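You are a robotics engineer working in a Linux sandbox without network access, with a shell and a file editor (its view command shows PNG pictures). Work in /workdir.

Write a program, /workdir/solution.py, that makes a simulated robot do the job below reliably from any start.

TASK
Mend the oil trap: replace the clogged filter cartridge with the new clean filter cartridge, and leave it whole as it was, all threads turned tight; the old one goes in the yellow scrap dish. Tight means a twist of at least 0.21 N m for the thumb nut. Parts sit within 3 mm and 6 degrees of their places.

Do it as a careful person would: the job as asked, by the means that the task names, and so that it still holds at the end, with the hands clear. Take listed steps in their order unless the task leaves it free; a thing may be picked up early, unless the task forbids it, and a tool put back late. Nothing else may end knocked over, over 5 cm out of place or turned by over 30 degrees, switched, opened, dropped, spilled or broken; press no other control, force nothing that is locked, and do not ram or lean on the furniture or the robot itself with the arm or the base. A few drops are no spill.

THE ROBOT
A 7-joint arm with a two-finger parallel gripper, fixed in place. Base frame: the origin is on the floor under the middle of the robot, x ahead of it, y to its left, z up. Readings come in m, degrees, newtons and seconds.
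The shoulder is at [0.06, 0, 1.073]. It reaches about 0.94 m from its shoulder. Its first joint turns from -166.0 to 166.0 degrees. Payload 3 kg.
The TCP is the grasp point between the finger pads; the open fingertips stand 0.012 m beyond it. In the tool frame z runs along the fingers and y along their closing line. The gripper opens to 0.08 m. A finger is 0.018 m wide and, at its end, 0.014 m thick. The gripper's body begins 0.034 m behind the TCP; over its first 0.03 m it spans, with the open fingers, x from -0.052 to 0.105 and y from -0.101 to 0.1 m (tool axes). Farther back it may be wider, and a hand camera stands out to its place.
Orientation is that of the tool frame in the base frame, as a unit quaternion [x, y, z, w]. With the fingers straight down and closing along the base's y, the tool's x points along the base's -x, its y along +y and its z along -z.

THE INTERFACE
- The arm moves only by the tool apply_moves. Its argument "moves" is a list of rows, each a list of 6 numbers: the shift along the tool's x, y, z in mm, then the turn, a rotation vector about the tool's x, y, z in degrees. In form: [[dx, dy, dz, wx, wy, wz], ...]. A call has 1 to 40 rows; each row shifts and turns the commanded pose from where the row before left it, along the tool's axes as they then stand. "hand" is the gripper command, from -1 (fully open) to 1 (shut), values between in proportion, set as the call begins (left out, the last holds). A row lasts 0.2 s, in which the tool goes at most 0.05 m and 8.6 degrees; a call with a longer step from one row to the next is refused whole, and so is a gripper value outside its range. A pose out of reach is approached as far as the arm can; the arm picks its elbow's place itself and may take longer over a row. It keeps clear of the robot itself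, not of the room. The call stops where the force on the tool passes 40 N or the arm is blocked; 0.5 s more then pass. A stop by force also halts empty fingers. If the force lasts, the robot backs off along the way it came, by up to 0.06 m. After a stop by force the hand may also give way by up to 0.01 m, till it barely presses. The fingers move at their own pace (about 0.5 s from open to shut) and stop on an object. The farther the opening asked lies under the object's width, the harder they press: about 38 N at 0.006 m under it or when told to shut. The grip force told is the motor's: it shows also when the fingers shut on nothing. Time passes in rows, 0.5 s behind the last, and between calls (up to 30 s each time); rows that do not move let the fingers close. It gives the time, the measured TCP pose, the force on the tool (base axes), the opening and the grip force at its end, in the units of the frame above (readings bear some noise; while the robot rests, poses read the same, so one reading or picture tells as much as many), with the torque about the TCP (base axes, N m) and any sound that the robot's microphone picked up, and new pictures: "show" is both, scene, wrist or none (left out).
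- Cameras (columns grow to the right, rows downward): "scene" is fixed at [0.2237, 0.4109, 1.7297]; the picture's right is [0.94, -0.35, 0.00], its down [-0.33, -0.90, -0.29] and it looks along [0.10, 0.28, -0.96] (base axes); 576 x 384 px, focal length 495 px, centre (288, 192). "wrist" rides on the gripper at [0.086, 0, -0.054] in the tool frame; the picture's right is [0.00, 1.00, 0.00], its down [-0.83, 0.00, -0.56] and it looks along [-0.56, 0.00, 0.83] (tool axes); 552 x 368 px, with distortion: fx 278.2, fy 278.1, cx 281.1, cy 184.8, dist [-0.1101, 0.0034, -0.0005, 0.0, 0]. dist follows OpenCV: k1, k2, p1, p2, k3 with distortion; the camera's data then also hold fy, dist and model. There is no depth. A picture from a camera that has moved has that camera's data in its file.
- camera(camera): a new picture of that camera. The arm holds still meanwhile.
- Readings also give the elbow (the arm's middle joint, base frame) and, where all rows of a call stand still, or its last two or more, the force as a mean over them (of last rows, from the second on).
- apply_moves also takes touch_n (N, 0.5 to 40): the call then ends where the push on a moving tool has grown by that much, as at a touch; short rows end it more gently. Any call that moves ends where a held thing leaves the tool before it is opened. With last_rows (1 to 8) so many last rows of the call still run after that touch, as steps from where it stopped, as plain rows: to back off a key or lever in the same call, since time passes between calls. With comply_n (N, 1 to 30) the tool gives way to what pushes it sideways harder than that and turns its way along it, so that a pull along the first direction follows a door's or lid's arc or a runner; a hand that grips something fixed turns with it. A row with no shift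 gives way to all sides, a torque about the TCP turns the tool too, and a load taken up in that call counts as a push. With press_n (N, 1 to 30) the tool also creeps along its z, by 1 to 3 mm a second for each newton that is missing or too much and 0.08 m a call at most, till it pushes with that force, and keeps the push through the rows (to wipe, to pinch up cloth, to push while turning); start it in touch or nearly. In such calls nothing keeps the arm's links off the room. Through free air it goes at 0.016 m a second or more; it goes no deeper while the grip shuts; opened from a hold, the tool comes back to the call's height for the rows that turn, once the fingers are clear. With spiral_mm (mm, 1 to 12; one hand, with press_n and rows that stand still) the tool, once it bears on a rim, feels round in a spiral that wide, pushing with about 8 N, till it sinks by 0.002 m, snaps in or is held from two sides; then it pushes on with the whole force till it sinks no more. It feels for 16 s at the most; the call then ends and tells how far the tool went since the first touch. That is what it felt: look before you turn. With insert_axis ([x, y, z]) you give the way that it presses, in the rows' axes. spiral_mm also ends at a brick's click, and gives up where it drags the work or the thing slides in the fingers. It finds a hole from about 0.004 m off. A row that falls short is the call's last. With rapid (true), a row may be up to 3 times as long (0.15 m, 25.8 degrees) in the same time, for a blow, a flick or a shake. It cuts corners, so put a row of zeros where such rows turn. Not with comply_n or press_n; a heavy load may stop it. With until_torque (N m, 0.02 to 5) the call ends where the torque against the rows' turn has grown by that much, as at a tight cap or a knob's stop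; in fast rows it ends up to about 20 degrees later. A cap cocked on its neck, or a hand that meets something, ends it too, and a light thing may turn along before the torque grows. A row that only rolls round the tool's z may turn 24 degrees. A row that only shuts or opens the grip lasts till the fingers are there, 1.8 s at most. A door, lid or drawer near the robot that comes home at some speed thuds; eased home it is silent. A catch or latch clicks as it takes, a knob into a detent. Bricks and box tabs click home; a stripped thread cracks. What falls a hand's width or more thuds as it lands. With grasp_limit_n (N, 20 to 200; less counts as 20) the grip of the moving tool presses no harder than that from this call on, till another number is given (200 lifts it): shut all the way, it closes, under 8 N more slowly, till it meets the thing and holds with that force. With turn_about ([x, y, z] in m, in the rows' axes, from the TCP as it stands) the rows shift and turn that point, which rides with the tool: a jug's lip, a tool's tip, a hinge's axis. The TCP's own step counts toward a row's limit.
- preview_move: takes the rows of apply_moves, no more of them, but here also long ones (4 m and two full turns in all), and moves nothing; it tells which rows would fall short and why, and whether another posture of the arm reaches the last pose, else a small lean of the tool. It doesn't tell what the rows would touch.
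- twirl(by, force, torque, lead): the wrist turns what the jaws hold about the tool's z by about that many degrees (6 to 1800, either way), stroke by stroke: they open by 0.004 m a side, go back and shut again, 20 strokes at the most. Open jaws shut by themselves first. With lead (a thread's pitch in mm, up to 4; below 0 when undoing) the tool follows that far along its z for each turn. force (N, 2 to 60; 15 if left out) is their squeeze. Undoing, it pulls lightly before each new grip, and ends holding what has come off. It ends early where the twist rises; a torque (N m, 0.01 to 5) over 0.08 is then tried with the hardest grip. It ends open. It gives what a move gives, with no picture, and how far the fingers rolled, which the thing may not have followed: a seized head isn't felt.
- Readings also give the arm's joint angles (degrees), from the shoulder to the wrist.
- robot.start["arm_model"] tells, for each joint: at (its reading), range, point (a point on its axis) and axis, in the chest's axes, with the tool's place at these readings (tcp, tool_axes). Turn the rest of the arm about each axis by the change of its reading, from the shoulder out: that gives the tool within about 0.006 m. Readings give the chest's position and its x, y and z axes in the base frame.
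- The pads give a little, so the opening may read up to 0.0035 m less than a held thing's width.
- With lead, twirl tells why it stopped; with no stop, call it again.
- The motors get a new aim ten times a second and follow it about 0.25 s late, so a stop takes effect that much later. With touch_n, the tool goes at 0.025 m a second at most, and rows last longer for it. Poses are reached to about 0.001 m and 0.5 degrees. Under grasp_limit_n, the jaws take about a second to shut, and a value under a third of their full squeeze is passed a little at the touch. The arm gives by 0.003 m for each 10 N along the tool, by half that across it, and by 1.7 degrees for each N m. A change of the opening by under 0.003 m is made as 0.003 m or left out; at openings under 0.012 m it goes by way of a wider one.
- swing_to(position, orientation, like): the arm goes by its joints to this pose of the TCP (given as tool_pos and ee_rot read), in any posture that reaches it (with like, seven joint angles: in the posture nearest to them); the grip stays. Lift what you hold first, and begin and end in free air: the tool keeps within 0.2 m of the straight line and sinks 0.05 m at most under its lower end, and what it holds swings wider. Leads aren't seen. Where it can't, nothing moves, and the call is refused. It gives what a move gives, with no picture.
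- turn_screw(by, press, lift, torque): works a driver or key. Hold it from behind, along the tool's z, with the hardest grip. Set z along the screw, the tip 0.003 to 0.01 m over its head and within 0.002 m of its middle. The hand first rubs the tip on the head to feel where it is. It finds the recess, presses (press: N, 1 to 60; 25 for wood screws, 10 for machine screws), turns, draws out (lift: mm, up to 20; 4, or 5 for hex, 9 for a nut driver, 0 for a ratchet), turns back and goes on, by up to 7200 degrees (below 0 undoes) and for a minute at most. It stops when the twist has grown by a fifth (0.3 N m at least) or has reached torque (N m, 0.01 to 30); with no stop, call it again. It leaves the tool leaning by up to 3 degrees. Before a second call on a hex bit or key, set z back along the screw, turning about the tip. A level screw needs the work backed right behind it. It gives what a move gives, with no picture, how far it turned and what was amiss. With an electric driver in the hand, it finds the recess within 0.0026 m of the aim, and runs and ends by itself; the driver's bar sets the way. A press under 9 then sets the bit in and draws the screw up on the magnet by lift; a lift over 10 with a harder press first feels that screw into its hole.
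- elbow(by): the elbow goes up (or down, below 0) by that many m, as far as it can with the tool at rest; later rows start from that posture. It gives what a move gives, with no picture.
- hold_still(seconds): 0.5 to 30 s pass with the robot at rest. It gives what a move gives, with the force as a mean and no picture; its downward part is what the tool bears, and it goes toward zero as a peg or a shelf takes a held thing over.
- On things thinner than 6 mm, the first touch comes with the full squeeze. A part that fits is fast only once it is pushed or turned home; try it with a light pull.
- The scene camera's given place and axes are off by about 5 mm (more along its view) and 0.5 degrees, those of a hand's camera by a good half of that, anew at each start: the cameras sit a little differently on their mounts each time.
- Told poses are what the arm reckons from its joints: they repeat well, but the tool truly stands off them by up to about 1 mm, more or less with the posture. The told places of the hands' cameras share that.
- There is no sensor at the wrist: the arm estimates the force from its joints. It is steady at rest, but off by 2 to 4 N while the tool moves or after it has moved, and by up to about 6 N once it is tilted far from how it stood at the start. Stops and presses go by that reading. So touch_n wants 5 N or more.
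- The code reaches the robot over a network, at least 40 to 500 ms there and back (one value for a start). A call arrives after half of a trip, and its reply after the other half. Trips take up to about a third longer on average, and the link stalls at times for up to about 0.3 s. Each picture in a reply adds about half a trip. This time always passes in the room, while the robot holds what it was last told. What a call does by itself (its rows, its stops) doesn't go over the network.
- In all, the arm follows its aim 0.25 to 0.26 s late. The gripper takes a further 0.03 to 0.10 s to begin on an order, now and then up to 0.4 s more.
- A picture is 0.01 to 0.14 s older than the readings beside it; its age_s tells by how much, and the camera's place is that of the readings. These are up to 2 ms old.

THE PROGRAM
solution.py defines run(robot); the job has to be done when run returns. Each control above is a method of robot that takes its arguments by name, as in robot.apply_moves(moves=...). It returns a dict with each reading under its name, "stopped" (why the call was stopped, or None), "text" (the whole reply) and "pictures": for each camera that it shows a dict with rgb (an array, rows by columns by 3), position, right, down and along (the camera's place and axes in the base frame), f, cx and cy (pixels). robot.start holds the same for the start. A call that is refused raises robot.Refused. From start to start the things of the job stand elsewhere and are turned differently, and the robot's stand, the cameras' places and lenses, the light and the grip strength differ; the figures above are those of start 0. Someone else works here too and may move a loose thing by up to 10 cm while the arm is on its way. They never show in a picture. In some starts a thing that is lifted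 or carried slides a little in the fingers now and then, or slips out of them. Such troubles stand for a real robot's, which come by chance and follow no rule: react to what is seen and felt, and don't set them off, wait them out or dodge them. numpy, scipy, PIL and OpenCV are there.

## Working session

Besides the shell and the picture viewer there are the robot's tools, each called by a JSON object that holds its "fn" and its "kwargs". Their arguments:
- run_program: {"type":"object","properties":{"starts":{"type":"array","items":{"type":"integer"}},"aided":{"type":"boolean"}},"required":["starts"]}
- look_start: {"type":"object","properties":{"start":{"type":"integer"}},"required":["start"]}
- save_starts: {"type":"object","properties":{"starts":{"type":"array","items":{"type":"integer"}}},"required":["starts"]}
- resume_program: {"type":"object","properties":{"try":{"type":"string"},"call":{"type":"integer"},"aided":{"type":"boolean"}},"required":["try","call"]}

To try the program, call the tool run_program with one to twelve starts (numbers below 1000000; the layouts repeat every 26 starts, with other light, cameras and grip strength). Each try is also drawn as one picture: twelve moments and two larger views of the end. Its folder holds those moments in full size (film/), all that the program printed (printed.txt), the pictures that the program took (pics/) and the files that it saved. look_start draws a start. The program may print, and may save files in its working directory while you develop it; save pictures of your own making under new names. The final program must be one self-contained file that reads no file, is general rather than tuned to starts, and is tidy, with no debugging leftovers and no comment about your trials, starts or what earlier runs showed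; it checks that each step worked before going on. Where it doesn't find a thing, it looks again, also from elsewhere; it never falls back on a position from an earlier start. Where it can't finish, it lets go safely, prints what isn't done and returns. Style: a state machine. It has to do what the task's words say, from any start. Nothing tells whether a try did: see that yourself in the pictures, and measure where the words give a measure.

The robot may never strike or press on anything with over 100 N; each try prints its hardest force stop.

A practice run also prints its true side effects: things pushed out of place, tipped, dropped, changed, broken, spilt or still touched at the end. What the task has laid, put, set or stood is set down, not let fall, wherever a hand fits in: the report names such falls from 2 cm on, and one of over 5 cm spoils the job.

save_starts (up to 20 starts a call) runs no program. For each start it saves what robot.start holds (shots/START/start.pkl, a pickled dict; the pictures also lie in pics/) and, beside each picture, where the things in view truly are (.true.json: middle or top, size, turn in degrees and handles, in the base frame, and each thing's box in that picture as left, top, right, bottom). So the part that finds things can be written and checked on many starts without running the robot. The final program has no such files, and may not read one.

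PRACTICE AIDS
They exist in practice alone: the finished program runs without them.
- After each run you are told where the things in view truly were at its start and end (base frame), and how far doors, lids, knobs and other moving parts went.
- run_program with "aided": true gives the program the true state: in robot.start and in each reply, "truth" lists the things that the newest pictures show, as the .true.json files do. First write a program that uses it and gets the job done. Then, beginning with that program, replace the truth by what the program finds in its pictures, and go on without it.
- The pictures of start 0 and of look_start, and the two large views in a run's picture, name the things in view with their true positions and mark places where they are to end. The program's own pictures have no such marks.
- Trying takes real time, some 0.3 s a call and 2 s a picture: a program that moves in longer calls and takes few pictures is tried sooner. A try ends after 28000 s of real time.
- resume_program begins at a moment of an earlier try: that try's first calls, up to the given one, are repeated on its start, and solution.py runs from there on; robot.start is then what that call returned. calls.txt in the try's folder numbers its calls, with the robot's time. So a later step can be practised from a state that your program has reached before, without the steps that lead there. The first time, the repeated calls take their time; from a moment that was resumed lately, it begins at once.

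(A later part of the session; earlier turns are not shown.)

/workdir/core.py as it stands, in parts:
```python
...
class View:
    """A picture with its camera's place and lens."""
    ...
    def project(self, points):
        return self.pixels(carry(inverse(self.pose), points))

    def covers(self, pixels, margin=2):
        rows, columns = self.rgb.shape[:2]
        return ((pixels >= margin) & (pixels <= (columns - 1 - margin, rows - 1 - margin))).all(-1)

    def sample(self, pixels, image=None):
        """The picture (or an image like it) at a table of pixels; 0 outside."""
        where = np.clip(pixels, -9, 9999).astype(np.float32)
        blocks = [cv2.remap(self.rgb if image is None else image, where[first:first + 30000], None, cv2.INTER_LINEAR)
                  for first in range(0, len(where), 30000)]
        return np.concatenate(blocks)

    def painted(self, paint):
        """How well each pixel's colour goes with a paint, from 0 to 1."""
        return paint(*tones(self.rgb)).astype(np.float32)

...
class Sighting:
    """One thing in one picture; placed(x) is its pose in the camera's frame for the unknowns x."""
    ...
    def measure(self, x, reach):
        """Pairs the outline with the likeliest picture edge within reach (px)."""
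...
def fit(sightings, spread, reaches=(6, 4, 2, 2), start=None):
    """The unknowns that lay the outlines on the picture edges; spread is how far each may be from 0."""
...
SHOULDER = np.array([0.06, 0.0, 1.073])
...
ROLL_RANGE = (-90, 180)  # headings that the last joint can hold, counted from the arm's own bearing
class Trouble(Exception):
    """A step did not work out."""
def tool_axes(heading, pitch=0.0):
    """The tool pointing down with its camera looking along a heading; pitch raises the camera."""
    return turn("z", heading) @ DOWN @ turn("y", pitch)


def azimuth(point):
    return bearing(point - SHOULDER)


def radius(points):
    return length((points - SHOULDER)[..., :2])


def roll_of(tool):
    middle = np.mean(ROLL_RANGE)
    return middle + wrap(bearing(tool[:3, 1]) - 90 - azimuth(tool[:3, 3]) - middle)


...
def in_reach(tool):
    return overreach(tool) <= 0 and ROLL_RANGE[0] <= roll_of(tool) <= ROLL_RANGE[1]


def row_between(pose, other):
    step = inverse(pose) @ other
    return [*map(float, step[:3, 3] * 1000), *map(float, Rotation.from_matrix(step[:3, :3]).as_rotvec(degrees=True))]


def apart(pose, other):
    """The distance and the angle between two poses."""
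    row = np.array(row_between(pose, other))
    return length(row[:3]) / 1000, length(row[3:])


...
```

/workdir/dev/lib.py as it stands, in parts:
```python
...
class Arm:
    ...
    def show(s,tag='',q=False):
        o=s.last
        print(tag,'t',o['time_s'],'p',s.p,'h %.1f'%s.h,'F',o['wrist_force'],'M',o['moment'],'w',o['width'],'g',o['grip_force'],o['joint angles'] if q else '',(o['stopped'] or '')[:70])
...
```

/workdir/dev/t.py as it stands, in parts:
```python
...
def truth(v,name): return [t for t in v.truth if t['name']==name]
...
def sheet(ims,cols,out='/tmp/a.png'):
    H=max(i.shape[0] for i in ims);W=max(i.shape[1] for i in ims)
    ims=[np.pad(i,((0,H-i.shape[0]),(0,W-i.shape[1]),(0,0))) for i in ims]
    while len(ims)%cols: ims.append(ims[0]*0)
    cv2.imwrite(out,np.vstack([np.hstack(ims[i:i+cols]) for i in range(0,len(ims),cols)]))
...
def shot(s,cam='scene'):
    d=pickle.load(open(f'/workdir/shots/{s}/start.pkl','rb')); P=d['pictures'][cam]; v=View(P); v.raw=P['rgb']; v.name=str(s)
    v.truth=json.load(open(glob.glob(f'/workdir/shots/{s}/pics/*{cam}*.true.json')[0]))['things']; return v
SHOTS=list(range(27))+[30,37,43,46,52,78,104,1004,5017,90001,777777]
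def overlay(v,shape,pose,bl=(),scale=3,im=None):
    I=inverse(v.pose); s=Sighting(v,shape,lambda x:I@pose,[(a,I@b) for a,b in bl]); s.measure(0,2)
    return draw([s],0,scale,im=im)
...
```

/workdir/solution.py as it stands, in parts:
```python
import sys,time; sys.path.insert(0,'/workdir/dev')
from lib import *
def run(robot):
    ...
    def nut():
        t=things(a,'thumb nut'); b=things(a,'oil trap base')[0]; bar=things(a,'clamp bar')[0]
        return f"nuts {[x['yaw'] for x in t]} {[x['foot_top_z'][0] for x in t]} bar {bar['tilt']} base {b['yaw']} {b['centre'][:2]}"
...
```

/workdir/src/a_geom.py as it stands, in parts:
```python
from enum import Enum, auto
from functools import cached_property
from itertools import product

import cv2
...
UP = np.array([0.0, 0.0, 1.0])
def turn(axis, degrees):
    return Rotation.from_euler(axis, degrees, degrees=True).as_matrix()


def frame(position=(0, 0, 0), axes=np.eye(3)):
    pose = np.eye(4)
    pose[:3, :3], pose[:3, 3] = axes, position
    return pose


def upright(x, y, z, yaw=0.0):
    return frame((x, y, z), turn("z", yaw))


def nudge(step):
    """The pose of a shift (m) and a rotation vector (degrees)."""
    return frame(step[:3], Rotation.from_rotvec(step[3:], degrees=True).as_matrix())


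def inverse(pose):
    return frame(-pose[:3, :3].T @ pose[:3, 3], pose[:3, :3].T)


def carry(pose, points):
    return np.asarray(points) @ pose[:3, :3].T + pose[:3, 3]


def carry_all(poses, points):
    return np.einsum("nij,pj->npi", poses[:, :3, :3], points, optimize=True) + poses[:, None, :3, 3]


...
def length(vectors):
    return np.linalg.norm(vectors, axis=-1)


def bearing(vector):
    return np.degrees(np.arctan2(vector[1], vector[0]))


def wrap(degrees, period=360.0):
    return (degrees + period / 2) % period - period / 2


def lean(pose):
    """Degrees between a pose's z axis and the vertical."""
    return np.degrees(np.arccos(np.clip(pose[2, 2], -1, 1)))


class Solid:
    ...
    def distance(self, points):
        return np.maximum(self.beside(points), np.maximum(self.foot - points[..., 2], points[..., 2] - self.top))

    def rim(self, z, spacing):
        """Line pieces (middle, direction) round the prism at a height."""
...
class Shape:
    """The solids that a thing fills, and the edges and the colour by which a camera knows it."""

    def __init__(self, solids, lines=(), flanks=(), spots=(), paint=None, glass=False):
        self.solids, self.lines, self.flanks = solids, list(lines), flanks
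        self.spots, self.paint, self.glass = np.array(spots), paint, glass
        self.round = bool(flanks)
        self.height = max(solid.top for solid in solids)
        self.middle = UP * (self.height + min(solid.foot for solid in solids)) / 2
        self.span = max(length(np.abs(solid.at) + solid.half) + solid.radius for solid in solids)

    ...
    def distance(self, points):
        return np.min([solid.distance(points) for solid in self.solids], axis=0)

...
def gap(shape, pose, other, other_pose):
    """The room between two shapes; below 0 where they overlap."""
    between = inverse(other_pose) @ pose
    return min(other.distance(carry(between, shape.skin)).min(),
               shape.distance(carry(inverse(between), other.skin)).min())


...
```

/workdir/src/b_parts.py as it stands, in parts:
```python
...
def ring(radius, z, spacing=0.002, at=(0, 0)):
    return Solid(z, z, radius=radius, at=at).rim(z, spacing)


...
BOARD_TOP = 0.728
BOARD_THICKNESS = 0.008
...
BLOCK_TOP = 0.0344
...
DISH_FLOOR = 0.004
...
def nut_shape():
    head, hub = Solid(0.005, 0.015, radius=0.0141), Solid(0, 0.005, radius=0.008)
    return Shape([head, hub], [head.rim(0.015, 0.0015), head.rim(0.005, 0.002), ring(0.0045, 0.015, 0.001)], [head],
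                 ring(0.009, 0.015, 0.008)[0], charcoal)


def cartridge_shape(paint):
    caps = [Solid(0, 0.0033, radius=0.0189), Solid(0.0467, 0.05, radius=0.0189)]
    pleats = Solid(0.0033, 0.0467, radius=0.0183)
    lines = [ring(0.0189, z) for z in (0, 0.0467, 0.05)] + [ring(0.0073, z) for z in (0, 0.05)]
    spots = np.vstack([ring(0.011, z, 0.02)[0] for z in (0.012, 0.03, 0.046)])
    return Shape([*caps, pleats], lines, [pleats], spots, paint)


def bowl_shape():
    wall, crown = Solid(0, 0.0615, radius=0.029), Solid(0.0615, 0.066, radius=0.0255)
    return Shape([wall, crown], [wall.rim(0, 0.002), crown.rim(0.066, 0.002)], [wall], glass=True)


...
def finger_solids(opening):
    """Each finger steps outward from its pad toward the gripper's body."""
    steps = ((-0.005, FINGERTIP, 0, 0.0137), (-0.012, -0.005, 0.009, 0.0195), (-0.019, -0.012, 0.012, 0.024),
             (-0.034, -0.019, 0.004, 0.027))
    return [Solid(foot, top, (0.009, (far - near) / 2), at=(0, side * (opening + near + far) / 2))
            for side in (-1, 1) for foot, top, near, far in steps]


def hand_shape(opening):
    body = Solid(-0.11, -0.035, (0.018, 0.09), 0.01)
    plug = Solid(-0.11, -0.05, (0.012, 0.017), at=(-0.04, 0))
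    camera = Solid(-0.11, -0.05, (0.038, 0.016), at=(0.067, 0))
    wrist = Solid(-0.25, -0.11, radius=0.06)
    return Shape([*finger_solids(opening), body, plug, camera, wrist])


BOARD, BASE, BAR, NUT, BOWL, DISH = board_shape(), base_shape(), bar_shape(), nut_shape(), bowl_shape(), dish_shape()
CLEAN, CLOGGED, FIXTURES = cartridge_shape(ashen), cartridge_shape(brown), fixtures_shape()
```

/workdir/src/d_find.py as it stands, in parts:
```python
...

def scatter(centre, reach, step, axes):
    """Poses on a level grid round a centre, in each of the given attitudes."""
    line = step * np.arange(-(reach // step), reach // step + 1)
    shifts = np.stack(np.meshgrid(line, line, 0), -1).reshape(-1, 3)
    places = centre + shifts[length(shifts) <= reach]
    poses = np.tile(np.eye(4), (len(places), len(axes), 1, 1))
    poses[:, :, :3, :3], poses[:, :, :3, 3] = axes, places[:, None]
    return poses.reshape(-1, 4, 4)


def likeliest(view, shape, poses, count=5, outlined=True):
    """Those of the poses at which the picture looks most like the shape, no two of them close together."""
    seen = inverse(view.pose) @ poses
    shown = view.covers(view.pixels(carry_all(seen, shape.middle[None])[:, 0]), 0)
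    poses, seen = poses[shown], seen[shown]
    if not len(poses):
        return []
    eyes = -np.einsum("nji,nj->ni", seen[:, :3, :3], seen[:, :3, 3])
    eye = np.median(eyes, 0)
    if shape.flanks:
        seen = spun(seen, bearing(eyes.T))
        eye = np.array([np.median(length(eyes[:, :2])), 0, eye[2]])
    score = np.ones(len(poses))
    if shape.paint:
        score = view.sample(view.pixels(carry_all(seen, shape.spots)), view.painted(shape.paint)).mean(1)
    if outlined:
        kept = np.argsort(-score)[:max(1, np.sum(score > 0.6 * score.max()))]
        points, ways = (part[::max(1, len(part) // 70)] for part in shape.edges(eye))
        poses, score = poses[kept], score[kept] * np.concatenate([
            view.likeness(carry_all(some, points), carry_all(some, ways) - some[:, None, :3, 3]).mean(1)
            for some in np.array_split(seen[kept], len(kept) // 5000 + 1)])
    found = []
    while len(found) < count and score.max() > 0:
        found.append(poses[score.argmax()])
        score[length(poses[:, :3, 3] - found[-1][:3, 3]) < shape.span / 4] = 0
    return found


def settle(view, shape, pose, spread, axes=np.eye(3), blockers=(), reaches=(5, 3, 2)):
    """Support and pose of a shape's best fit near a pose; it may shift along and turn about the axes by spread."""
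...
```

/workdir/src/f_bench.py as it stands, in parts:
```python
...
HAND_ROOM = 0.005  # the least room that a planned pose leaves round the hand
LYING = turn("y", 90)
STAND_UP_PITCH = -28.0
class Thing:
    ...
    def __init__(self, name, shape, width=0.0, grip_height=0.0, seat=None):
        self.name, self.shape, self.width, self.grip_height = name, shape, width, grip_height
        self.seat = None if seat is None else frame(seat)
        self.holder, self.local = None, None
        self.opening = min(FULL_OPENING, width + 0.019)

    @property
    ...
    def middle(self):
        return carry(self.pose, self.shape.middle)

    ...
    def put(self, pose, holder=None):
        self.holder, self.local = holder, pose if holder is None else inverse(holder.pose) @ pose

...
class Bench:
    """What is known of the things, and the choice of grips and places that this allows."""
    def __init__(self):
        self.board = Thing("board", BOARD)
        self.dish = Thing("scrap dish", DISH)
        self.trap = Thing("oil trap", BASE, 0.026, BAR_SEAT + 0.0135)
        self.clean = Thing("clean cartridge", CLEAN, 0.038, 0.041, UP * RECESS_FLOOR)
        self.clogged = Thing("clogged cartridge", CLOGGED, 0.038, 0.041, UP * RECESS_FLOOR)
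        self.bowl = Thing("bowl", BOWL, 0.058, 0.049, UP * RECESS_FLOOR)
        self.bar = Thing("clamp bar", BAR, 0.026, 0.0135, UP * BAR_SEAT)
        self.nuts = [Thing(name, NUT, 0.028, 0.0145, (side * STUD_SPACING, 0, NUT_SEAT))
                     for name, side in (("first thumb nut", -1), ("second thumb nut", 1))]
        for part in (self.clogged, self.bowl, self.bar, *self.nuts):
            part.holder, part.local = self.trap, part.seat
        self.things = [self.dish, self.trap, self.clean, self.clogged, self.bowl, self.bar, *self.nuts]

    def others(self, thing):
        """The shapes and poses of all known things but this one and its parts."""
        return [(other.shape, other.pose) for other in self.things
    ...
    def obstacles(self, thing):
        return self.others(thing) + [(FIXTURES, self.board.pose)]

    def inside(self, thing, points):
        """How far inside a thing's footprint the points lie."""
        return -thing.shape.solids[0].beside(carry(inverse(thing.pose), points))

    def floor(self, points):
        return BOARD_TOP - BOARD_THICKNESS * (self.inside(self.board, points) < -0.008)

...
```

View /tmp/a.png

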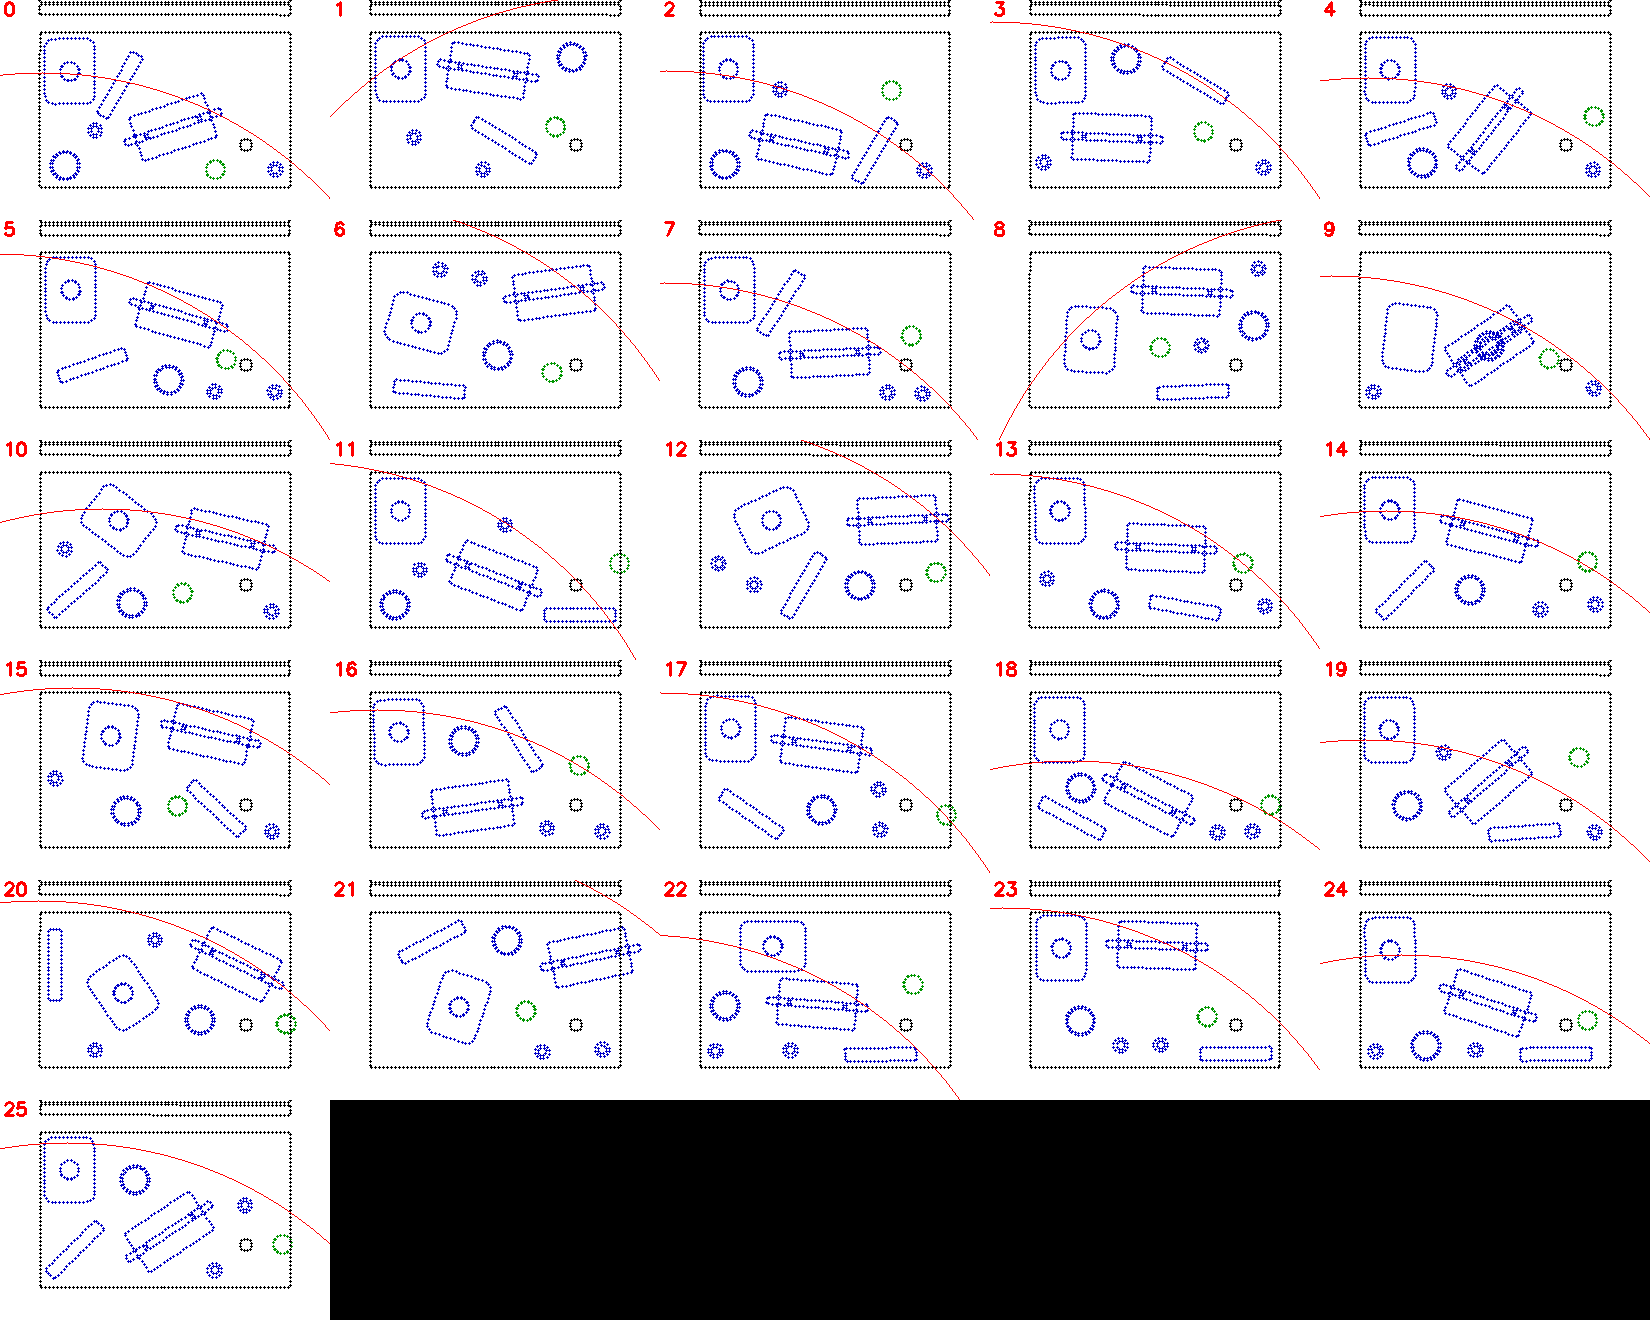

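```bash
cd /workdir; python - <<'E'
p='src/a_geom.py'; s=open(p).read()
s=s.replace("from functools import cached_property\nfrom itertools import product\n","from functools import cache, cached_property\nfrom itertools import product\n")
s=s.replace('''spots=(), paint=None, glass=False):
        self.solids, self.lines, self.flanks = solids, list(lines), flanks
        self.spots, self.paint, self.glass = np.array(spots), paint, glass
''','''spots=(), paint=None, glass=False, crisp=0.85):
        self.solids, self.lines, self.flanks = solids, list(lines), flanks
        self.spots, self.paint, self.glass = np.array(spots), paint, glass
        self.crisp = crisp  # the support that a good picture gives its outline
''')
open(p,'w').write(s)
p='src/b_parts.py'; s=open(p).read()
s=s.replace("ring(0.009, 0.015, 0.008)[0], charcoal)","ring(0.009, 0.015, 0.008)[0], charcoal, crisp=0.65)")
s=s.replace("[pleats], spots, paint)","[pleats], spots, paint, crisp=0.6)")
s=s.replace("[wall], glass=True)","[wall], glass=True, crisp=0.55)")
s=s.replace("def hand_shape","@cache\ndef hand_shape")
open(p,'w').write(s)
p='src/d_find.py'; s=open(p).read()
a=s.index('def scatter'); b=s.index('def likeliest')
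s=s[:a]+'''def grid(centre, reach, step):
    """Points on a level disc."""
    line = step * np.arange(-(reach // step), reach // step + 1)
    shifts = np.stack(np.meshgrid(line, line, 0), -1).reshape(-1, 3)
    return centre + shifts[length(shifts) <= reach]


def posed(points, attitudes):
    """Poses at each of the points in each of the attitudes."""
    poses = np.tile(np.eye(4), (len(points), len(attitudes), 1, 1))
    poses[:, :, :3, :3], poses[:, :, :3, 3] = attitudes, points[:, None]
    return poses.reshape(-1, 4, 4)


def yawed(angles, axes=np.eye(3)):
    return [turn("z", angle) @ axes for angle in angles]


'''+s[b:]
s=s.replace('''    score = np.ones(len(poses))
    if shape.paint:
        score = view.sample(view.pixels(carry_all(seen, shape.spots)), view.painted(shape.paint)).mean(1)
''','''    score = np.ones(len(poses))
    if shape.paint:
        pixels = view.pixels(carry_all(seen, shape.spots))
        score = view.sample(pixels, view.painted(shape.paint)).sum(1) \\
            / np.maximum(view.covers(pixels, 0).sum(1), 0.8 * len(shape.spots))
''')
s=s.replace("    if shape.flanks:\n","    if shape.round:\n")
open(p,'w').write(s)

p='src/f_bench.py'; s=open(p).read()
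a=s.index('    def floor(')
s=s[:a]+'''    def floor(self, points, thing=None):
        """The height of what a thing would stand on at these points."""
        height = BOARD_TOP - BOARD_THICKNESS * (self.inside(self.board, points) < -0.008)
        for support, top in ((self.dish, DISH_FLOOR), (self.trap, BLOCK_TOP)):
            if thing not in (None, self.dish, self.trap) and support.pose is not None:
                height = np.where(self.inside(support, points) > 0, support.pose[2, 3] + top, height)
        return height

    def on_mat(self, points):
        """Whether a picture has shown the bare mat at these points."""
        return np.max([view.sample(view.project(points), view.painted(mint)) for view in self.mat_views], 0) > 0.5

    def room(self, thing, tool):
        """The room round the open hand at a thing, counted up to 2 cm."""
        hand = hand_shape(thing.opening)
        skin = carry(tool, hand.skin)
        behind_tips = skin[hand.skin[:, 2] < -0.03]
        gaps = [gap(hand, tool, shape, pose) for shape, pose in self.obstacles(thing)
                if carry(pose, shape.skin)[:, 2].max() > skin[:, 2].min()
                and length((pose - tool)[:2, 3]) < shape.span + 0.16]
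        return min(0.02, (behind_tips[:, 2] - self.floor(behind_tips)).min(), *gaps)

    def roomiest(self, thing, tools, roll=45):
        """Those poses of the tool that are in reach and leave room, the best first."""
        rated = [(self.room(thing, tool), tool) for tool in tools if in_reach(tool)]
        rated.sort(key=lambda pair: abs(roll_of(pair[1]) - roll) * 2e-5 - pair[0])
        return [tool for room, tool in rated if room >= HAND_ROOM]

    def grip(self, thing, heading, pitch):
        """The tool's pose for gripping a thing; a lying one is taken nearer its top end."""
        if thing.lying:
            return frame(carry(thing.pose, thing.shape.middle + 0.008 * UP), tool_axes(heading, pitch))
        height = thing.grip_height + 0.009 * abs(np.sin(np.radians(pitch)))
        return frame(thing.pose[:3, 3] + height * UP, tool_axes(heading, pitch))

    def grips(self, thing, steepest=40):
        """The grips that a thing allows where it is, the most upright first."""
        if thing.lying or not thing.shape.round:
            headings = bearing(thing.pose[:3, 2 if thing.lying else 0]) + np.array([0, 180])
        else:
            headings = azimuth(thing.middle) + np.arange(ROLL_RANGE[0] + 5, ROLL_RANGE[1], 10)
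        for pitch in range(0, min(steepest, 10 if thing is self.trap else 40) + 1, 10):
            yield from self.roomiest(thing, [self.grip(thing, heading, way)
                                             for heading in headings for way in {pitch, -pitch}])

    def standing_grips(self, thing):
        """The grip, if there is one, from which a quarter turn of the hand stands a lying thing up."""
        return self.roomiest(thing, [self.grip(thing, bearing(-thing.pose[:3, 2]), STAND_UP_PITCH)])

    def handy(self, thing):
        """Whether a thing stands where the upright hand can take it."""
        return not thing.lying and next(self.grips(thing, 0), None) is not None

    def holds(self, thing, held, goal, roll=45):
        """The tool's poses that bring a thing, held so, to a goal; the best first."""
        spins = [0]
        if thing.shape.round and lean(goal) < 45:
            spins = roll - roll_of(goal @ inverse(held)) + np.arange(0, 360, 10)
        return self.roomiest(thing, [goal @ frame(axes=axes) @ inverse(held) for axes in yawed(spins)], roll)

    def places(self, thing, lying=False, taken=()):
        """Free, level places for a thing on the board or the mat, the roomiest first."""
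        shape = thing.shape
        points = grid(self.board.pose[:3, 3], 0.36, 0.01)
        points[:, 2] = self.floor(points)
        points = points[(radius(points) > 0.4) & (radius(points) < 0.78)]
        places = posed(points, yawed(range(0, 1 if shape.round and not lying else 360, 15), LYING if lying else np.eye(3)))
        if lying:
            places = frame(UP * shape.span) @ places @ frame(-shape.middle)
        outline = carry_all(places, shape.skin[::len(shape.skin) // 24])
        depth = self.inside(self.board, outline)
        surroundings = outline + 0.012 * (outline - outline.mean(1, keepdims=True)) / shape.span
        surroundings[..., 2] = BOARD_TOP - BOARD_THICKNESS
        on_mat = (depth.max(1) < -0.01) & self.on_mat(surroundings).all(1)
        room = np.where(on_mat, 0.025, np.minimum(0.05, 3 * depth.min(1)))
        places, outline, room = places[room > 0.02], outline[room > 0.02], room[room > 0.02]
        for other, pose in [*self.obstacles(thing), *taken]:
            points = carry(inverse(pose), outline)
            for solid in other.solids:
                room = np.minimum(room, (solid.distance if lean(pose) > 45 else solid.beside)(points).min(1))
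        far = np.maximum(radius(places[:, :3, 3]) - 0.74, 0)
        order = np.argsort(0.01 * length((places - self.trap.pose)[:, :2, 3]) + 0.1 * far - room)
        return places[order[room[order] > 0.012]]

    def parking(self, thing, lying=False):
        """Places for a held thing that leave room for the parts still to come off, and for the clean cartridge."""
        taken = []
        for part in (self.bar, self.bowl):
            if part.holder is self.trap:
                taken += [(part.shape, place) for place in self.places(part, taken=taken)[:1]]
        waiting = self.clean.holder is None and self.clean.pose is not None and self.handy(self.clean)
        hand, held = thing.holder, thing.local
        for places in (self.places(thing, lying, taken), self.places(thing, lying)):
            for place in places[np.unique(np.geomspace(1, len(places) + 1, 150).astype(int))[:-1] - 1]:
                tools = self.holds(thing, held, place, roll_of(hand.pose))
                if tools and self.room(thing, tools[0]) > 2 * HAND_ROOM:
                    thing.put(place)
                    usable = (not lying or self.standing_grips(thing)) and (not waiting or self.handy(self.clean))
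                    thing.holder, thing.local = hand, held
                    if usable:
                        yield place

    def dish_places(self):
        """Places for a cartridge on the dish's floor, from its middle toward the robot."""
        inward = -turn("z", azimuth(self.dish.middle))[:, 0]
        feet = self.dish.pose[:3, 3] + DISH_FLOOR * UP + np.outer([0, 0.01, 0.02, 0.03], inward)
        return [frame(foot) for foot in feet if self.inside(self.dish, foot) > 0.032]

    def stud_reach(self, pose):
        return radius(carry(pose, [nut.seat[:3, 3] for nut in self.nuts])).max()

    def trap_fits(self, place):
        """Whether the trap can be carried straight to a place, just above the board, and stand there."""
        here, others = self.trap.pose, self.others(self.trap)
        step = np.array(row_between(here, place)) / (1000, 1000, 1000, 1, 1, 1)
        least = min(0.01, *(gap(BASE, pose, *other) for other in others for pose in (here, place))) - 0.003
        return least > 0 and all(gap(BASE, here @ nudge(step * share), *other) > least
                                 for other in others for share in (0.25, 0.5, 0.75))

    def trap_place(self):
        """The nearest place for the trap at which both nuts are well in reach."""
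        here = self.trap.pose
        places = posed(grid(here[:3, 3], 0.16, 0.01), yawed(range(-24, 25, 8), here[:3, :3]))
        turned = np.abs(wrap(bearing(places[:, :3, 0].T) - bearing(here[:3, 0])))
        footprint = BASE.solids[0].rim(0, 0.02)[0]
        for place in places[np.argsort(length((places - here)[:, :3, 3]) + 0.0007 * turned)]:
            if self.stud_reach(place) < 0.78 and self.inside(self.board, carry(place, footprint)).min() > 0.003 \\
                    and all(gap(BASE, place, *obstacle) > 0.02 for obstacle in self.obstacles(self.trap)) \\
                    and self.trap_fits(place):
                return place
        raise Trouble("there is no free place for the trap within reach")
'''
s=s.replace('''self.bar, *self.nuts]

    def others''','''self.bar, *self.nuts]
        self.mat_views = []

    def others''')
open(p,'w').write(s)
E
cat > src/g_eyes.py <<'E'


# ------------------------------------------------------------------ the eyes

SEARCH_STEP = 2.5  # px between the poses that a search tries
SURE, FOUND = 0.85, 0.6  # shares of a shape's crisp support: no need to look further; enough to go by


class Eyes:
    """Finds the things in the cameras' pictures and notes their poses."""

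    def __init__(self, robot, arm, bench):
        self.robot, self.arm, self.bench = robot, arm, bench
        self.corrections = {"scene": np.eye(4), "wrist": np.eye(4)}
        self.depth_doubt = 0.006  # of the hand's camera, until it is calibrated

    def view(self, camera="wrist"):
        view = View(self.robot.camera(camera=camera)["pictures"][camera])
        view.pose = view.pose @ self.corrections[camera]
        return view

    def blockers(self, thing):
        """What may stand between a camera and a thing."""
        return [(Shape(finger_solids(self.arm.width)), self.arm.pose)] + [
            (other.shape, other.pose) for other in self.bench.things
            if other is not thing and other.pose is not None and (other.holder is not thing or thing.sure)]

    def best(self, view, thing, poses, spread, axes=np.eye(3)):
        """Support, as a share of a crisp one, and pose of the best fit that begins at one of the poses."""
        blockers = self.blockers(thing)
        spread = np.array(spread) * (1, 1, 1, 1, 1, not thing.shape.round or lean(poses[0]) > 45) if poses else ()
        fits = [settle(view, thing.shape, pose, spread, axes, blockers) for pose in poses]
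        support, pose = max(fits, key=lambda pair: pair[0], default=(0.0, None))
        return support / thing.shape.crisp, pose

    def find_board(self, view):
        ray = view.pose[:3, 2]
        centre = view.pose[:3, 3] + ray * (BOARD_TOP - view.pose[2, 3]) / ray[2]
        rough = likeliest(view, BOARD, posed(grid(centre, 0.6, 0.02), yawed(range(0, 180, 6))), 5, outlined=False)
        poses = [pose for near in rough for pose in likeliest(
            view, BOARD, posed(grid(near[:3, 3], 0.04, 0.004), yawed(range(-10, 11), near[:3, :3])), 1)]
        support, pose = self.best(view, self.bench.board, poses, (0.01, 0.01, 0, 0, 0, 3))
        if support >= FOUND:
            self.bench.board.put(pose if pose[:3, 1] @ (pose[:3, 3] - SHOULDER) > 0 else pose @ upright(0, 0, 0, 180))
            self.bench.mat_views.append(view)
        return support >= FOUND

    def stances(self, view, thing, centre, step, swing):
        """For each way in which a thing can rest: its attitudes, and how high its middle then is."""
        shape = thing.shape
        if not shape.round:
            turns = np.arange(-swing, swing, np.degrees(step / shape.span))
            return [(yawed(turns, np.eye(3) if thing.pose is None else turn("z", bearing(thing.pose[:3, 0]))),
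                     shape.middle[2])]
        stances = [([np.eye(3)], shape.middle[2])]
        if shape in (CLEAN, CLOGGED):
            turns = bearing(view.pose[:3, 3] - centre) + np.arange(-90, 90, np.degrees(step / shape.middle[2]))
            stances.append((yawed(turns, LYING), shape.span))
        return stances

    def search(self, view, thing, centre, reach, swing=90):
        """Support and pose of the best match for a thing at rest within reach of a point."""
        bench, shape = self.bench, thing.shape
        step = SEARCH_STEP * length(view.pose[:3, 3] - centre) / view.focal[0]
        points = grid(centre, reach, step)
        points[:, 2] = bench.floor(points, thing)
        behind = carry(inverse(bench.board.pose), points)[:, 1] - BOARD.solids[0].half[1]
        points = points[(bench.inside(bench.board, points) > -0.14) & (behind < 0.03)]
        for other, pose in bench.others(thing):
            if other is not DISH:
                points = points[other.distance(carry(inverse(pose), points + shape.middle)) > 0.005]
        doubt = self.depth_doubt * (step < 0.003)
        points = np.vstack([points + UP * height for height in {-doubt, 0, doubt}])
        fits = [self.best(view, thing, likeliest(view, shape, posed(points + UP * height, attitudes) @ frame(-shape.middle)),
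                          (0.005, 0.005, doubt, 0, 0, 5))
                for attitudes, height in self.stances(view, thing, centre, step, swing)]
        return max(fits, key=lambda pair: pair[0])

    def spot(self, view, thing, centre=None, reach=0.13):
        """Looks for a thing where it was and, unless it is plainly there, round about; tells whether it is found."""
        fits = [(0.0, None)]
        if thing.pose is not None:
            fits.append(self.search(view, thing, thing.middle, 0.02, 8))
        if fits[-1][0] < SURE:
            fits.append(self.search(view, thing, thing.middle if centre is None else centre, reach))
        support, pose = max(fits, key=lambda pair: pair[0])
        if support >= FOUND:
            thing.put(self.same_way(thing, pose))
        thing.sure = support >= FOUND
        return thing.sure

    def same_way(self, thing, pose):
        """Of a lying cartridge's two like ends, the top is the one it was, or the one it fell outward with."""
        if lean(pose) < 45:
            return pose
        known = thing.pose is not None and thing.lying
        top = thing.pose[:3, 2] if known else pose[:3, 3] - self.bench.board.pose[:3, 3]
        return pose if pose[:3, 2] @ top > 0 else pose @ frame(2 * thing.shape.middle, turn("x", 180))

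    def see_held(self, view, thing):
        """Notes how a thing sits in the fingers, where it may have slid or swung."""
        tool, spread = self.arm.pose, (0.0015, 0.0005, 0.0015, 0.3, 1.0, 0.3)
        support, pose = self.best(view, thing, [thing.pose], spread, tool[:3, :3])
        shifts = np.array(list(product(np.arange(-0.012, 0.0121, 0.001), [0], np.arange(-0.006, 0.018, 0.001))))
        slid = tool @ posed(shifts, [turn("y", angle) for angle in range(-40, 41, 2)]) @ thing.local
        slid_support, slid_pose = self.best(view, thing, likeliest(view, thing.shape, slid, 3), spread, tool[:3, :3])
        if slid_support > support + 0.08:
            support, pose = slid_support, slid_pose
        if support >= FOUND:
            thing.put(pose, self.arm)
        return support >= FOUND

    def see_seated(self, view, part):
        """Whether a part shows where it is thought to sit on the trap."""
        support, pose = self.best(view, part, [part.pose], (0.001, 0.001, 0.001, 0, 0, 1))
        return support >= FOUND and apart(pose, part.pose)[0] < 0.003

    def gauge(self, looks, nut):
        """Where a nut is on its stud, from views on different sides of it; None if it does not show."""
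        def placed(view):
            return lambda x: inverse(view.pose) @ frame(x) @ nut.pose

        sightings = [Sighting(view, NUT, placed(view), [(shape, inverse(view.pose) @ pose) for shape, pose in blockers])
                     for view, blockers in looks]
        tries = [fit(sightings, [0.003] * 3, (6, 4, 2, 2), UP * height) for height in (-0.0025, 0, 0.0025)]
        supports = []
        for shift in tries:
            for sighting in sightings:
                sighting.measure(shift, 2)
            supports.append(min(sighting.support(shift) for sighting in sightings))
        return frame(tries[int(np.argmax(supports))]) @ nut.pose if max(supports) >= FOUND * NUT.crisp else None

    def calibrate(self, looks):
        """Finds how the hand's camera really sits, from views of the trap's block on different sides."""
        trap = self.bench.trap
        level = np.eye(3)[:, :2]
        slopes = np.vstack([np.hstack([-view.pose[:3, :3], level]) for view, _, _ in looks])
        rough = np.linalg.lstsq(slopes, np.concatenate([pose[:3, 3] - UP * BOARD_TOP for _, _, pose in looks]), rcond=None)[0]
        start = upright(*rough[3:], BOARD_TOP, bearing(trap.pose[:3, 0]))

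        def block(x):
            return start @ upright(x[6], x[7], 0, x[8])

        def placed(view):
            return lambda x: inverse(view.pose @ nudge(x[:6])) @ block(x)

        sightings = [Sighting(view, BASE, placed(view), [(shape, inverse(view.pose) @ pose) for shape, pose in blockers])
                     for view, blockers, _ in looks]
        x = fit(sightings, [0.005] * 3 + [0.3] * 3 + [0.003, 0.003, 2], (5, 3, 2, 2), np.r_[rough[:3], np.zeros(6)])
        if min(sighting.support(x) for sighting in sightings) < FOUND * BASE.crisp:
            return False
        self.corrections["wrist"], self.depth_doubt = nudge(x[:6]), 0.0
        trap.put(block(x))
        for view, _, _ in looks:
            view.pose = view.pose @ nudge(x[:6])
            self.bench.mat_views.append(view)
        return True

    def align_scene(self, shift):
        """Moves the scene camera, and what it has found, by its error."""
        view = self.bench.mat_views[0]
        self.corrections["scene"] = frame(view.pose[:3, :3].T @ shift)
        view.pose = frame(shift) @ view.pose
        for thing in (self.bench.board, self.bench.dish, self.bench.clean):
            if thing.pose is not None:
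                thing.put(frame(shift) @ thing.pose)
E
python - <<'E'
p='/workdir/src/f_bench.py'; s=open(p).read()
s=s.replace("        self.holder, self.local = None, None\n","        self.holder, self.local = None, None\n        self.sure = False  # whether the last look for it has found it\n")
open(p,'w').write(s)
E
cat > /tmp/plan.py <<'E'
import sys; sys.path.insert(0,'/workdir/dev')
from t import *
class Hand: pose=frame((0,0,2.)); width=0.08
ims=[]
for s in map(int,sys.argv[1:]) if sys.argv[1:] else range(26):
    v=shot(s); b=Bench(); t0=time.time(); H=Hand(); e=Eyes(None,H,b); out=[]
    ok=[e.find_board(v)]+[e.spot(v,th,b.board.middle,0.4) for th in (b.trap,b.dish,b.clean)]
    t=truth(v,'oil trap base')[0]; e.align_scene(np.r_[t['centre'][:2]-b.trap.pose[:2,3],0]); b.trap.put(upright(*t['centre'][:2],BOARD_TOP,bearing(b.trap.pose[:3,0]))); T=b.trap.pose
    out.append(f"{all(ok) or ok} {1e3*length(b.clean.middle-truth(v,'clean filter cartridge')[0]['centre']):.0f} {time.time()-t0:.0f}s")
    desc=lambda th,g:'r%d p%d room%d'%(roll_of(g),round(np.degrees(np.arcsin(g[2,0]))),1e3*b.room(th,g))
    def pick(th,g): H.pose=g; th.put(th.pose,H)
    def park(th,lying=False):
        p=next(b.parking(th,lying)); out.append(f'{th.name[:3]}:{desc(th,b.holds(th,th.local,p)[0])}'); th.put(p)
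    try:
        if b.clean.lying:
            if not b.standing_grips(b.clean): g=next(b.grips(b.clean)); out.append('ly '+desc(b.clean,g)); pick(b.clean,g); park(b.clean,True)
            pick(b.clean,b.standing_grips(b.clean)[0]); park(b.clean)
        if not b.handy(b.clean): g=next(b.grips(b.clean)); out.append('far '+desc(b.clean,g)); pick(b.clean,g); park(b.clean)
        if b.stud_reach(b.trap.pose)>0.797:
            g=next(b.grips(b.trap)); p=b.trap_place(); out.append('TRAP %s %d %d'%(desc(b.trap,g),1e3*apart(p,T)[0],apart(p,T)[1])); b.trap.put(p)
        for th in (*b.nuts,b.bar,b.bowl):
            g=next(b.grips(th)) if th.shape is not NUT else b.grip(th,azimuth(th.middle)+45,0); pick(th,g); park(th)
        g,tool=next((g,tl[0]) for g in b.grips(b.clogged) for p in b.dish_places() for tl in [[x for x in b.holds(b.clogged,inverse(g)@b.clogged.pose,p)]] if tl)
        b.clogged.put(b.dish_places()[0])
        g,tool=next((g,tl[0]) for g in b.grips(b.clean) for tl in [b.holds(b.clean,inverse(g)@b.clean.pose,b.trap.pose@b.clean.seat)] if tl)
    except Exception as e: out.append('FAIL '+repr(e))
    print(s,'%.0fs'%(time.time()-t0),'|'.join(out))
    X,Y=np.meshgrid(np.arange(-.33,.33,.002),np.arange(.18,-.26,-.002)); P=carry(b.board.pose,np.stack([X,Y,0*X-.008],-1))
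    im=np.full((220,330,3),255,np.uint8); im[b.on_mat(P)]=(200,255,200); I=inverse(b.board.pose)
    for sh,p in b.obstacles(b.board)+[(BOARD,b.board.pose)]:
        for q in carry(I@p,sh.skin): cv2.circle(im,(int(165+q[0]*500),int(90-q[1]*500)),1,(0,0,0) if sh in(BOARD,FIXTURES) else (200,0,0) if sh is not CLEAN else (0,150,0),-1)
    q=carry(I,SHOULDER); cv2.circle(im,(int(165+q[0]*500),int(90-q[1]*500)),int(.785*500),(0,0,255),1); cv2.putText(im,str(s),(3,15),0,0.6,(0,0,255),2); ims.append(im)
sheet(ims,4)
E
python /tmp/plan.py 0 2 4 7 9 10 11 14 18 19 21 22
```

```text
0 14s True 364 5s|cle:r-75 p62 room10|fir:r4 p0 room12|sec:r44 p0 room15|cla:r-59 p0 room10|bow:r45 p0 room20
2 11s True 1 4s|far r15 p-30 room20|cle:r45 p-30 room20|fir:r165 p0 room15|sec:r24 p0 room20|cla:r104 p0 room15|bow:r85 p0 room20
4 15s True 0 7s|far r35 p-20 room20|cle:r45 p-20 room20|TRAP r-19 p-10 room20 80 0|fir:r45 p0 room20|sec:r-85 p0 room15|cla:r-54 p0 room20|bow:r45 p0 room20
7 15s True 1 6s|far r-4 p-20 room12|cle:r-55 p-20 room20|fir:r135 p0 room14|sec:r45 p0 room20|cla:r-53 p0 room11|bow:r34 p0 room20
9 15s True 1 7s|TRAP r111 p0 room20 40 15|fir:r55 p0 room20|sec:r25 p0 room20|cla:r122 p0 room20|bow:r45 p0 room20
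10 16s True 6 7s|TRAP r-43 p0 room20 36 24|fir:r65 p0 room20|sec:r45 p0 room20|cla:r-53 p0 room20|bow:r45 p0 room20Traceback (most recent call last):
  File "/tmp/plan.py", line 8, in <module>
    t=truth(v,'oil trap base')[0]; e.align_scene(np.r_[t['centre'][:2]-b.trap.pose[:2,3],0]); b.trap.put(upright(*t['centre'][:2],BOARD_TOP,bearing(b.trap.pose[:3,0]))); T=b.trap.pose
                                                                       ~~~~~~~~~~~^^^^^^
TypeError: 'NoneType' object is not subscriptable
```

View /tmp/a.png

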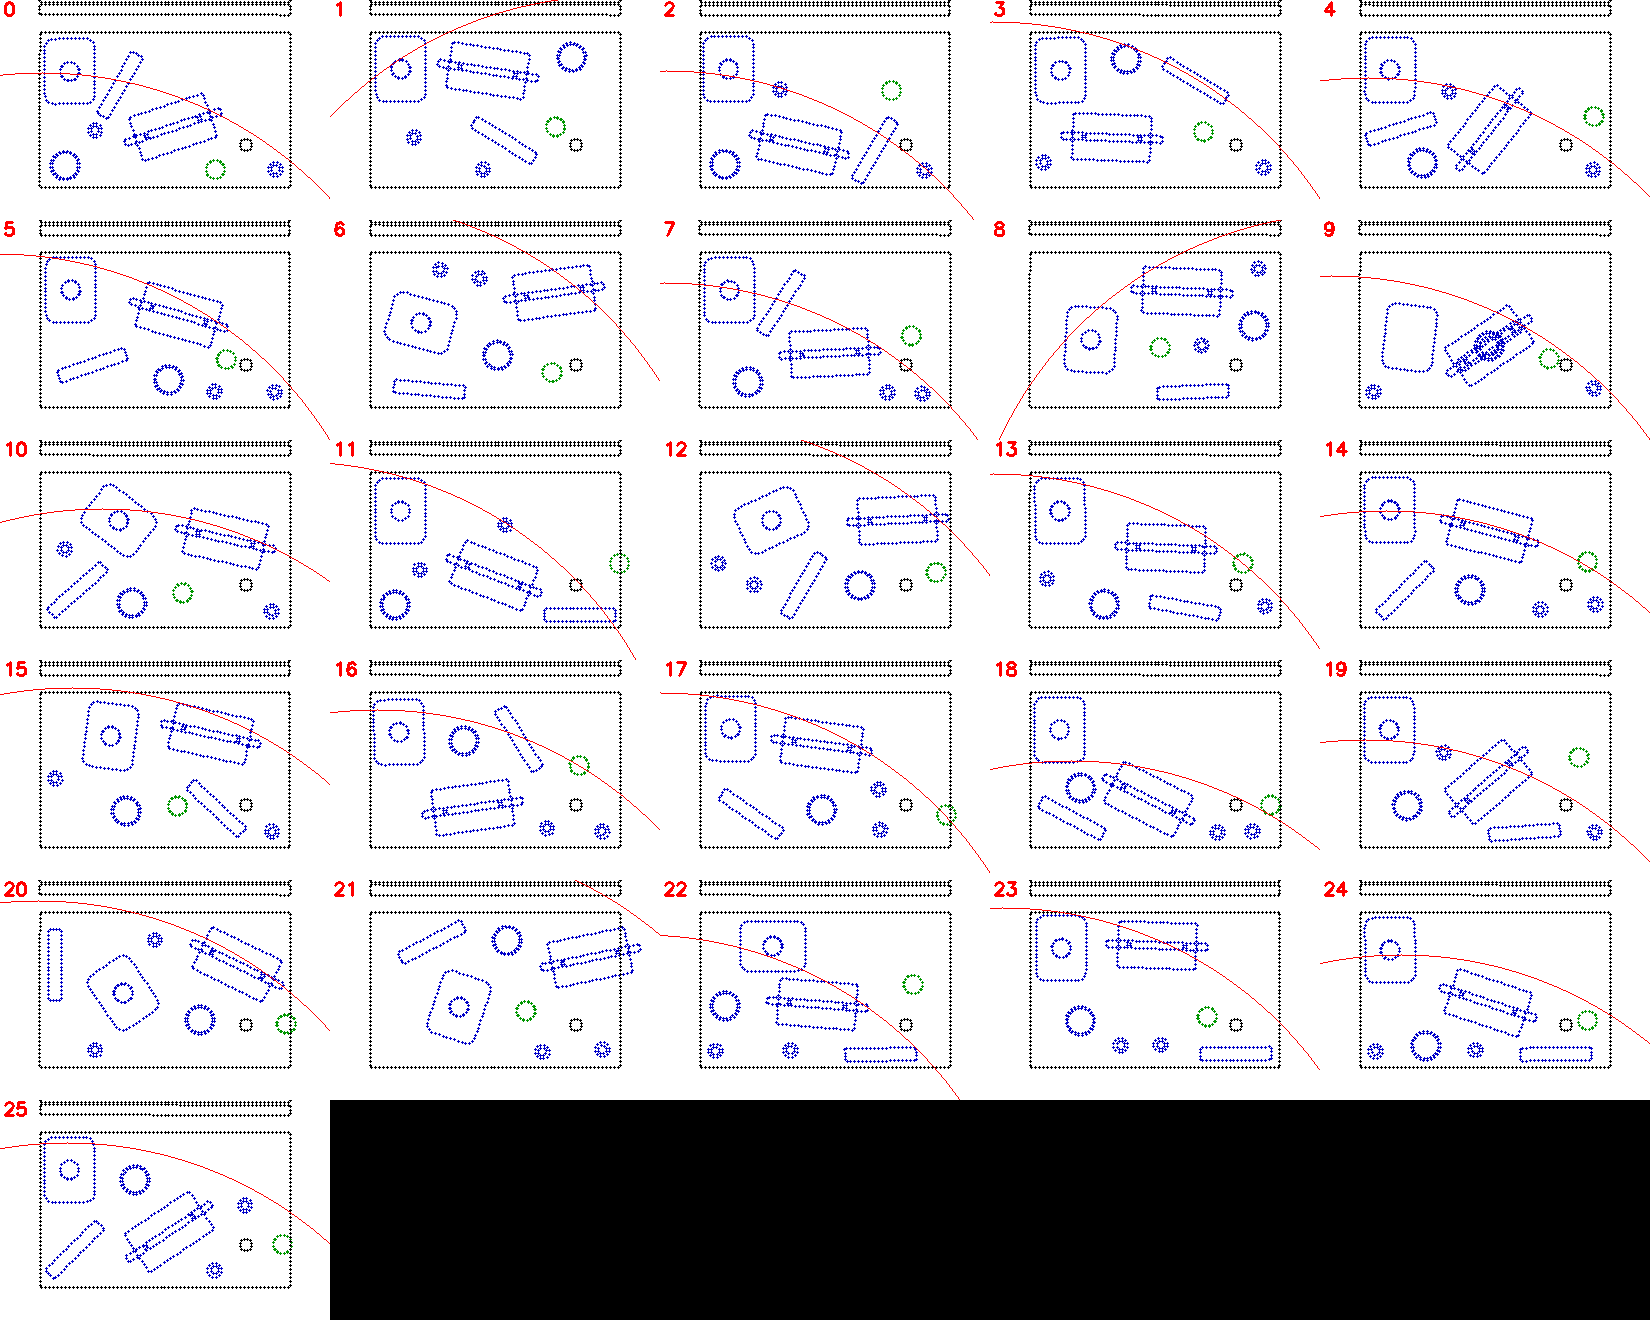

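```bash
cd /workdir; ls src
python - <<'E'
p='src/g_eyes.py'; s=open(p).read()
a=s.index('    def blockers'); b=s.index('    def find_board')
s=s[:a]+'''    def blockers(self, thing, pose):
        """What may stand between a camera and a thing at a pose: the fingers, the other things, its own parts."""
        return [(Shape(finger_solids(self.arm.width)), self.arm.pose), *self.bench.others(thing),
                *((part.shape, pose @ part.local) for part in self.bench.things if part.holder is thing)]

    def best(self, view, thing, poses, spread, axes=np.eye(3)):
        """Support, as a share of a crisp one, and pose of the best fit that begins at one of the poses."""
        fits = [(0.0, None)]
        for pose in poses:
            yaws = not thing.shape.round or lean(pose) > 45
            fits.append(settle(view, thing.shape, pose, np.multiply(spread, (1, 1, 1, 1, 1, yaws)), axes,
                               self.blockers(thing, pose)))
        support, pose = max(fits, key=lambda pair: pair[0])
        return support / thing.shape.crisp, pose

'''+s[b:]
s=s.replace('''        thing.sure = support >= FOUND
        return thing.sure
''','''        return support >= FOUND
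''')
open(p,'w').write(s)
p='src/f_bench.py'; s=open(p).read()
s=s.replace("        self.sure = False  # whether the last look for it has found it\n","")
open(p,'w').write(s)
E
cat > /tmp/e12.py <<'E'
import sys; sys.path.insert(0,'/workdir/dev')
from t import *
class Hand: pose=frame((0,0,2.)); width=0.08
ims=[]
for s in map(int,sys.argv[1:]) if sys.argv[1:] else SHOTS:
    v=shot(s); b=Bench(); t0=time.time(); e=Eyes(None,Hand(),b); out=[]
    ok=e.find_board(v); im=overlay(v,BOARD,b.board.pose,scale=1)
    for th,n,k in ((b.trap,'oil trap base','centre'),(b.dish,'yellow scrap dish','top'),(b.clean,'clean filter cartridge','centre')):
        su,p=e.search(v,th,b.board.middle,0.4); th.put(p); out.append('%.2f %3.0f'%(su,1e3*length(th.middle[:2]-truth(v,n)[0][k][:2]))+' L'*bool(th.lying)); im=overlay(v,th.shape,p,scale=1,im=im)
    print(s,ok,out,'%.0fs'%(time.time()-t0)); ims.append(im)
sheet(ims[:6],3)
E
python /tmp/e12.py 0 26 52 78 104 11 21
```

```text
a_geom.py
b_parts.py
c_view.py
d_find.py
e_arm.py
f_bench.py
g_eyes.py
0 True ['0.90   6', '1.05   6', '0.77 369 L'] 5s
26 True ['0.85   6', '1.01   9', '0.91   5 L'] 3s
52 True ['0.82  13', '1.01  12', '0.77 319 L'] 5s
78 True ['0.88   2', '1.06   3', '0.84 308 L'] 4s
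104 True ['0.93   6', '1.06   5', '0.85 434 L'] 5s
11 True ['0.88   5', '1.02   3', '0.99   7'] 5s
21 True ['0.84   9', '1.02   6', '1.03   6'] 6s
```

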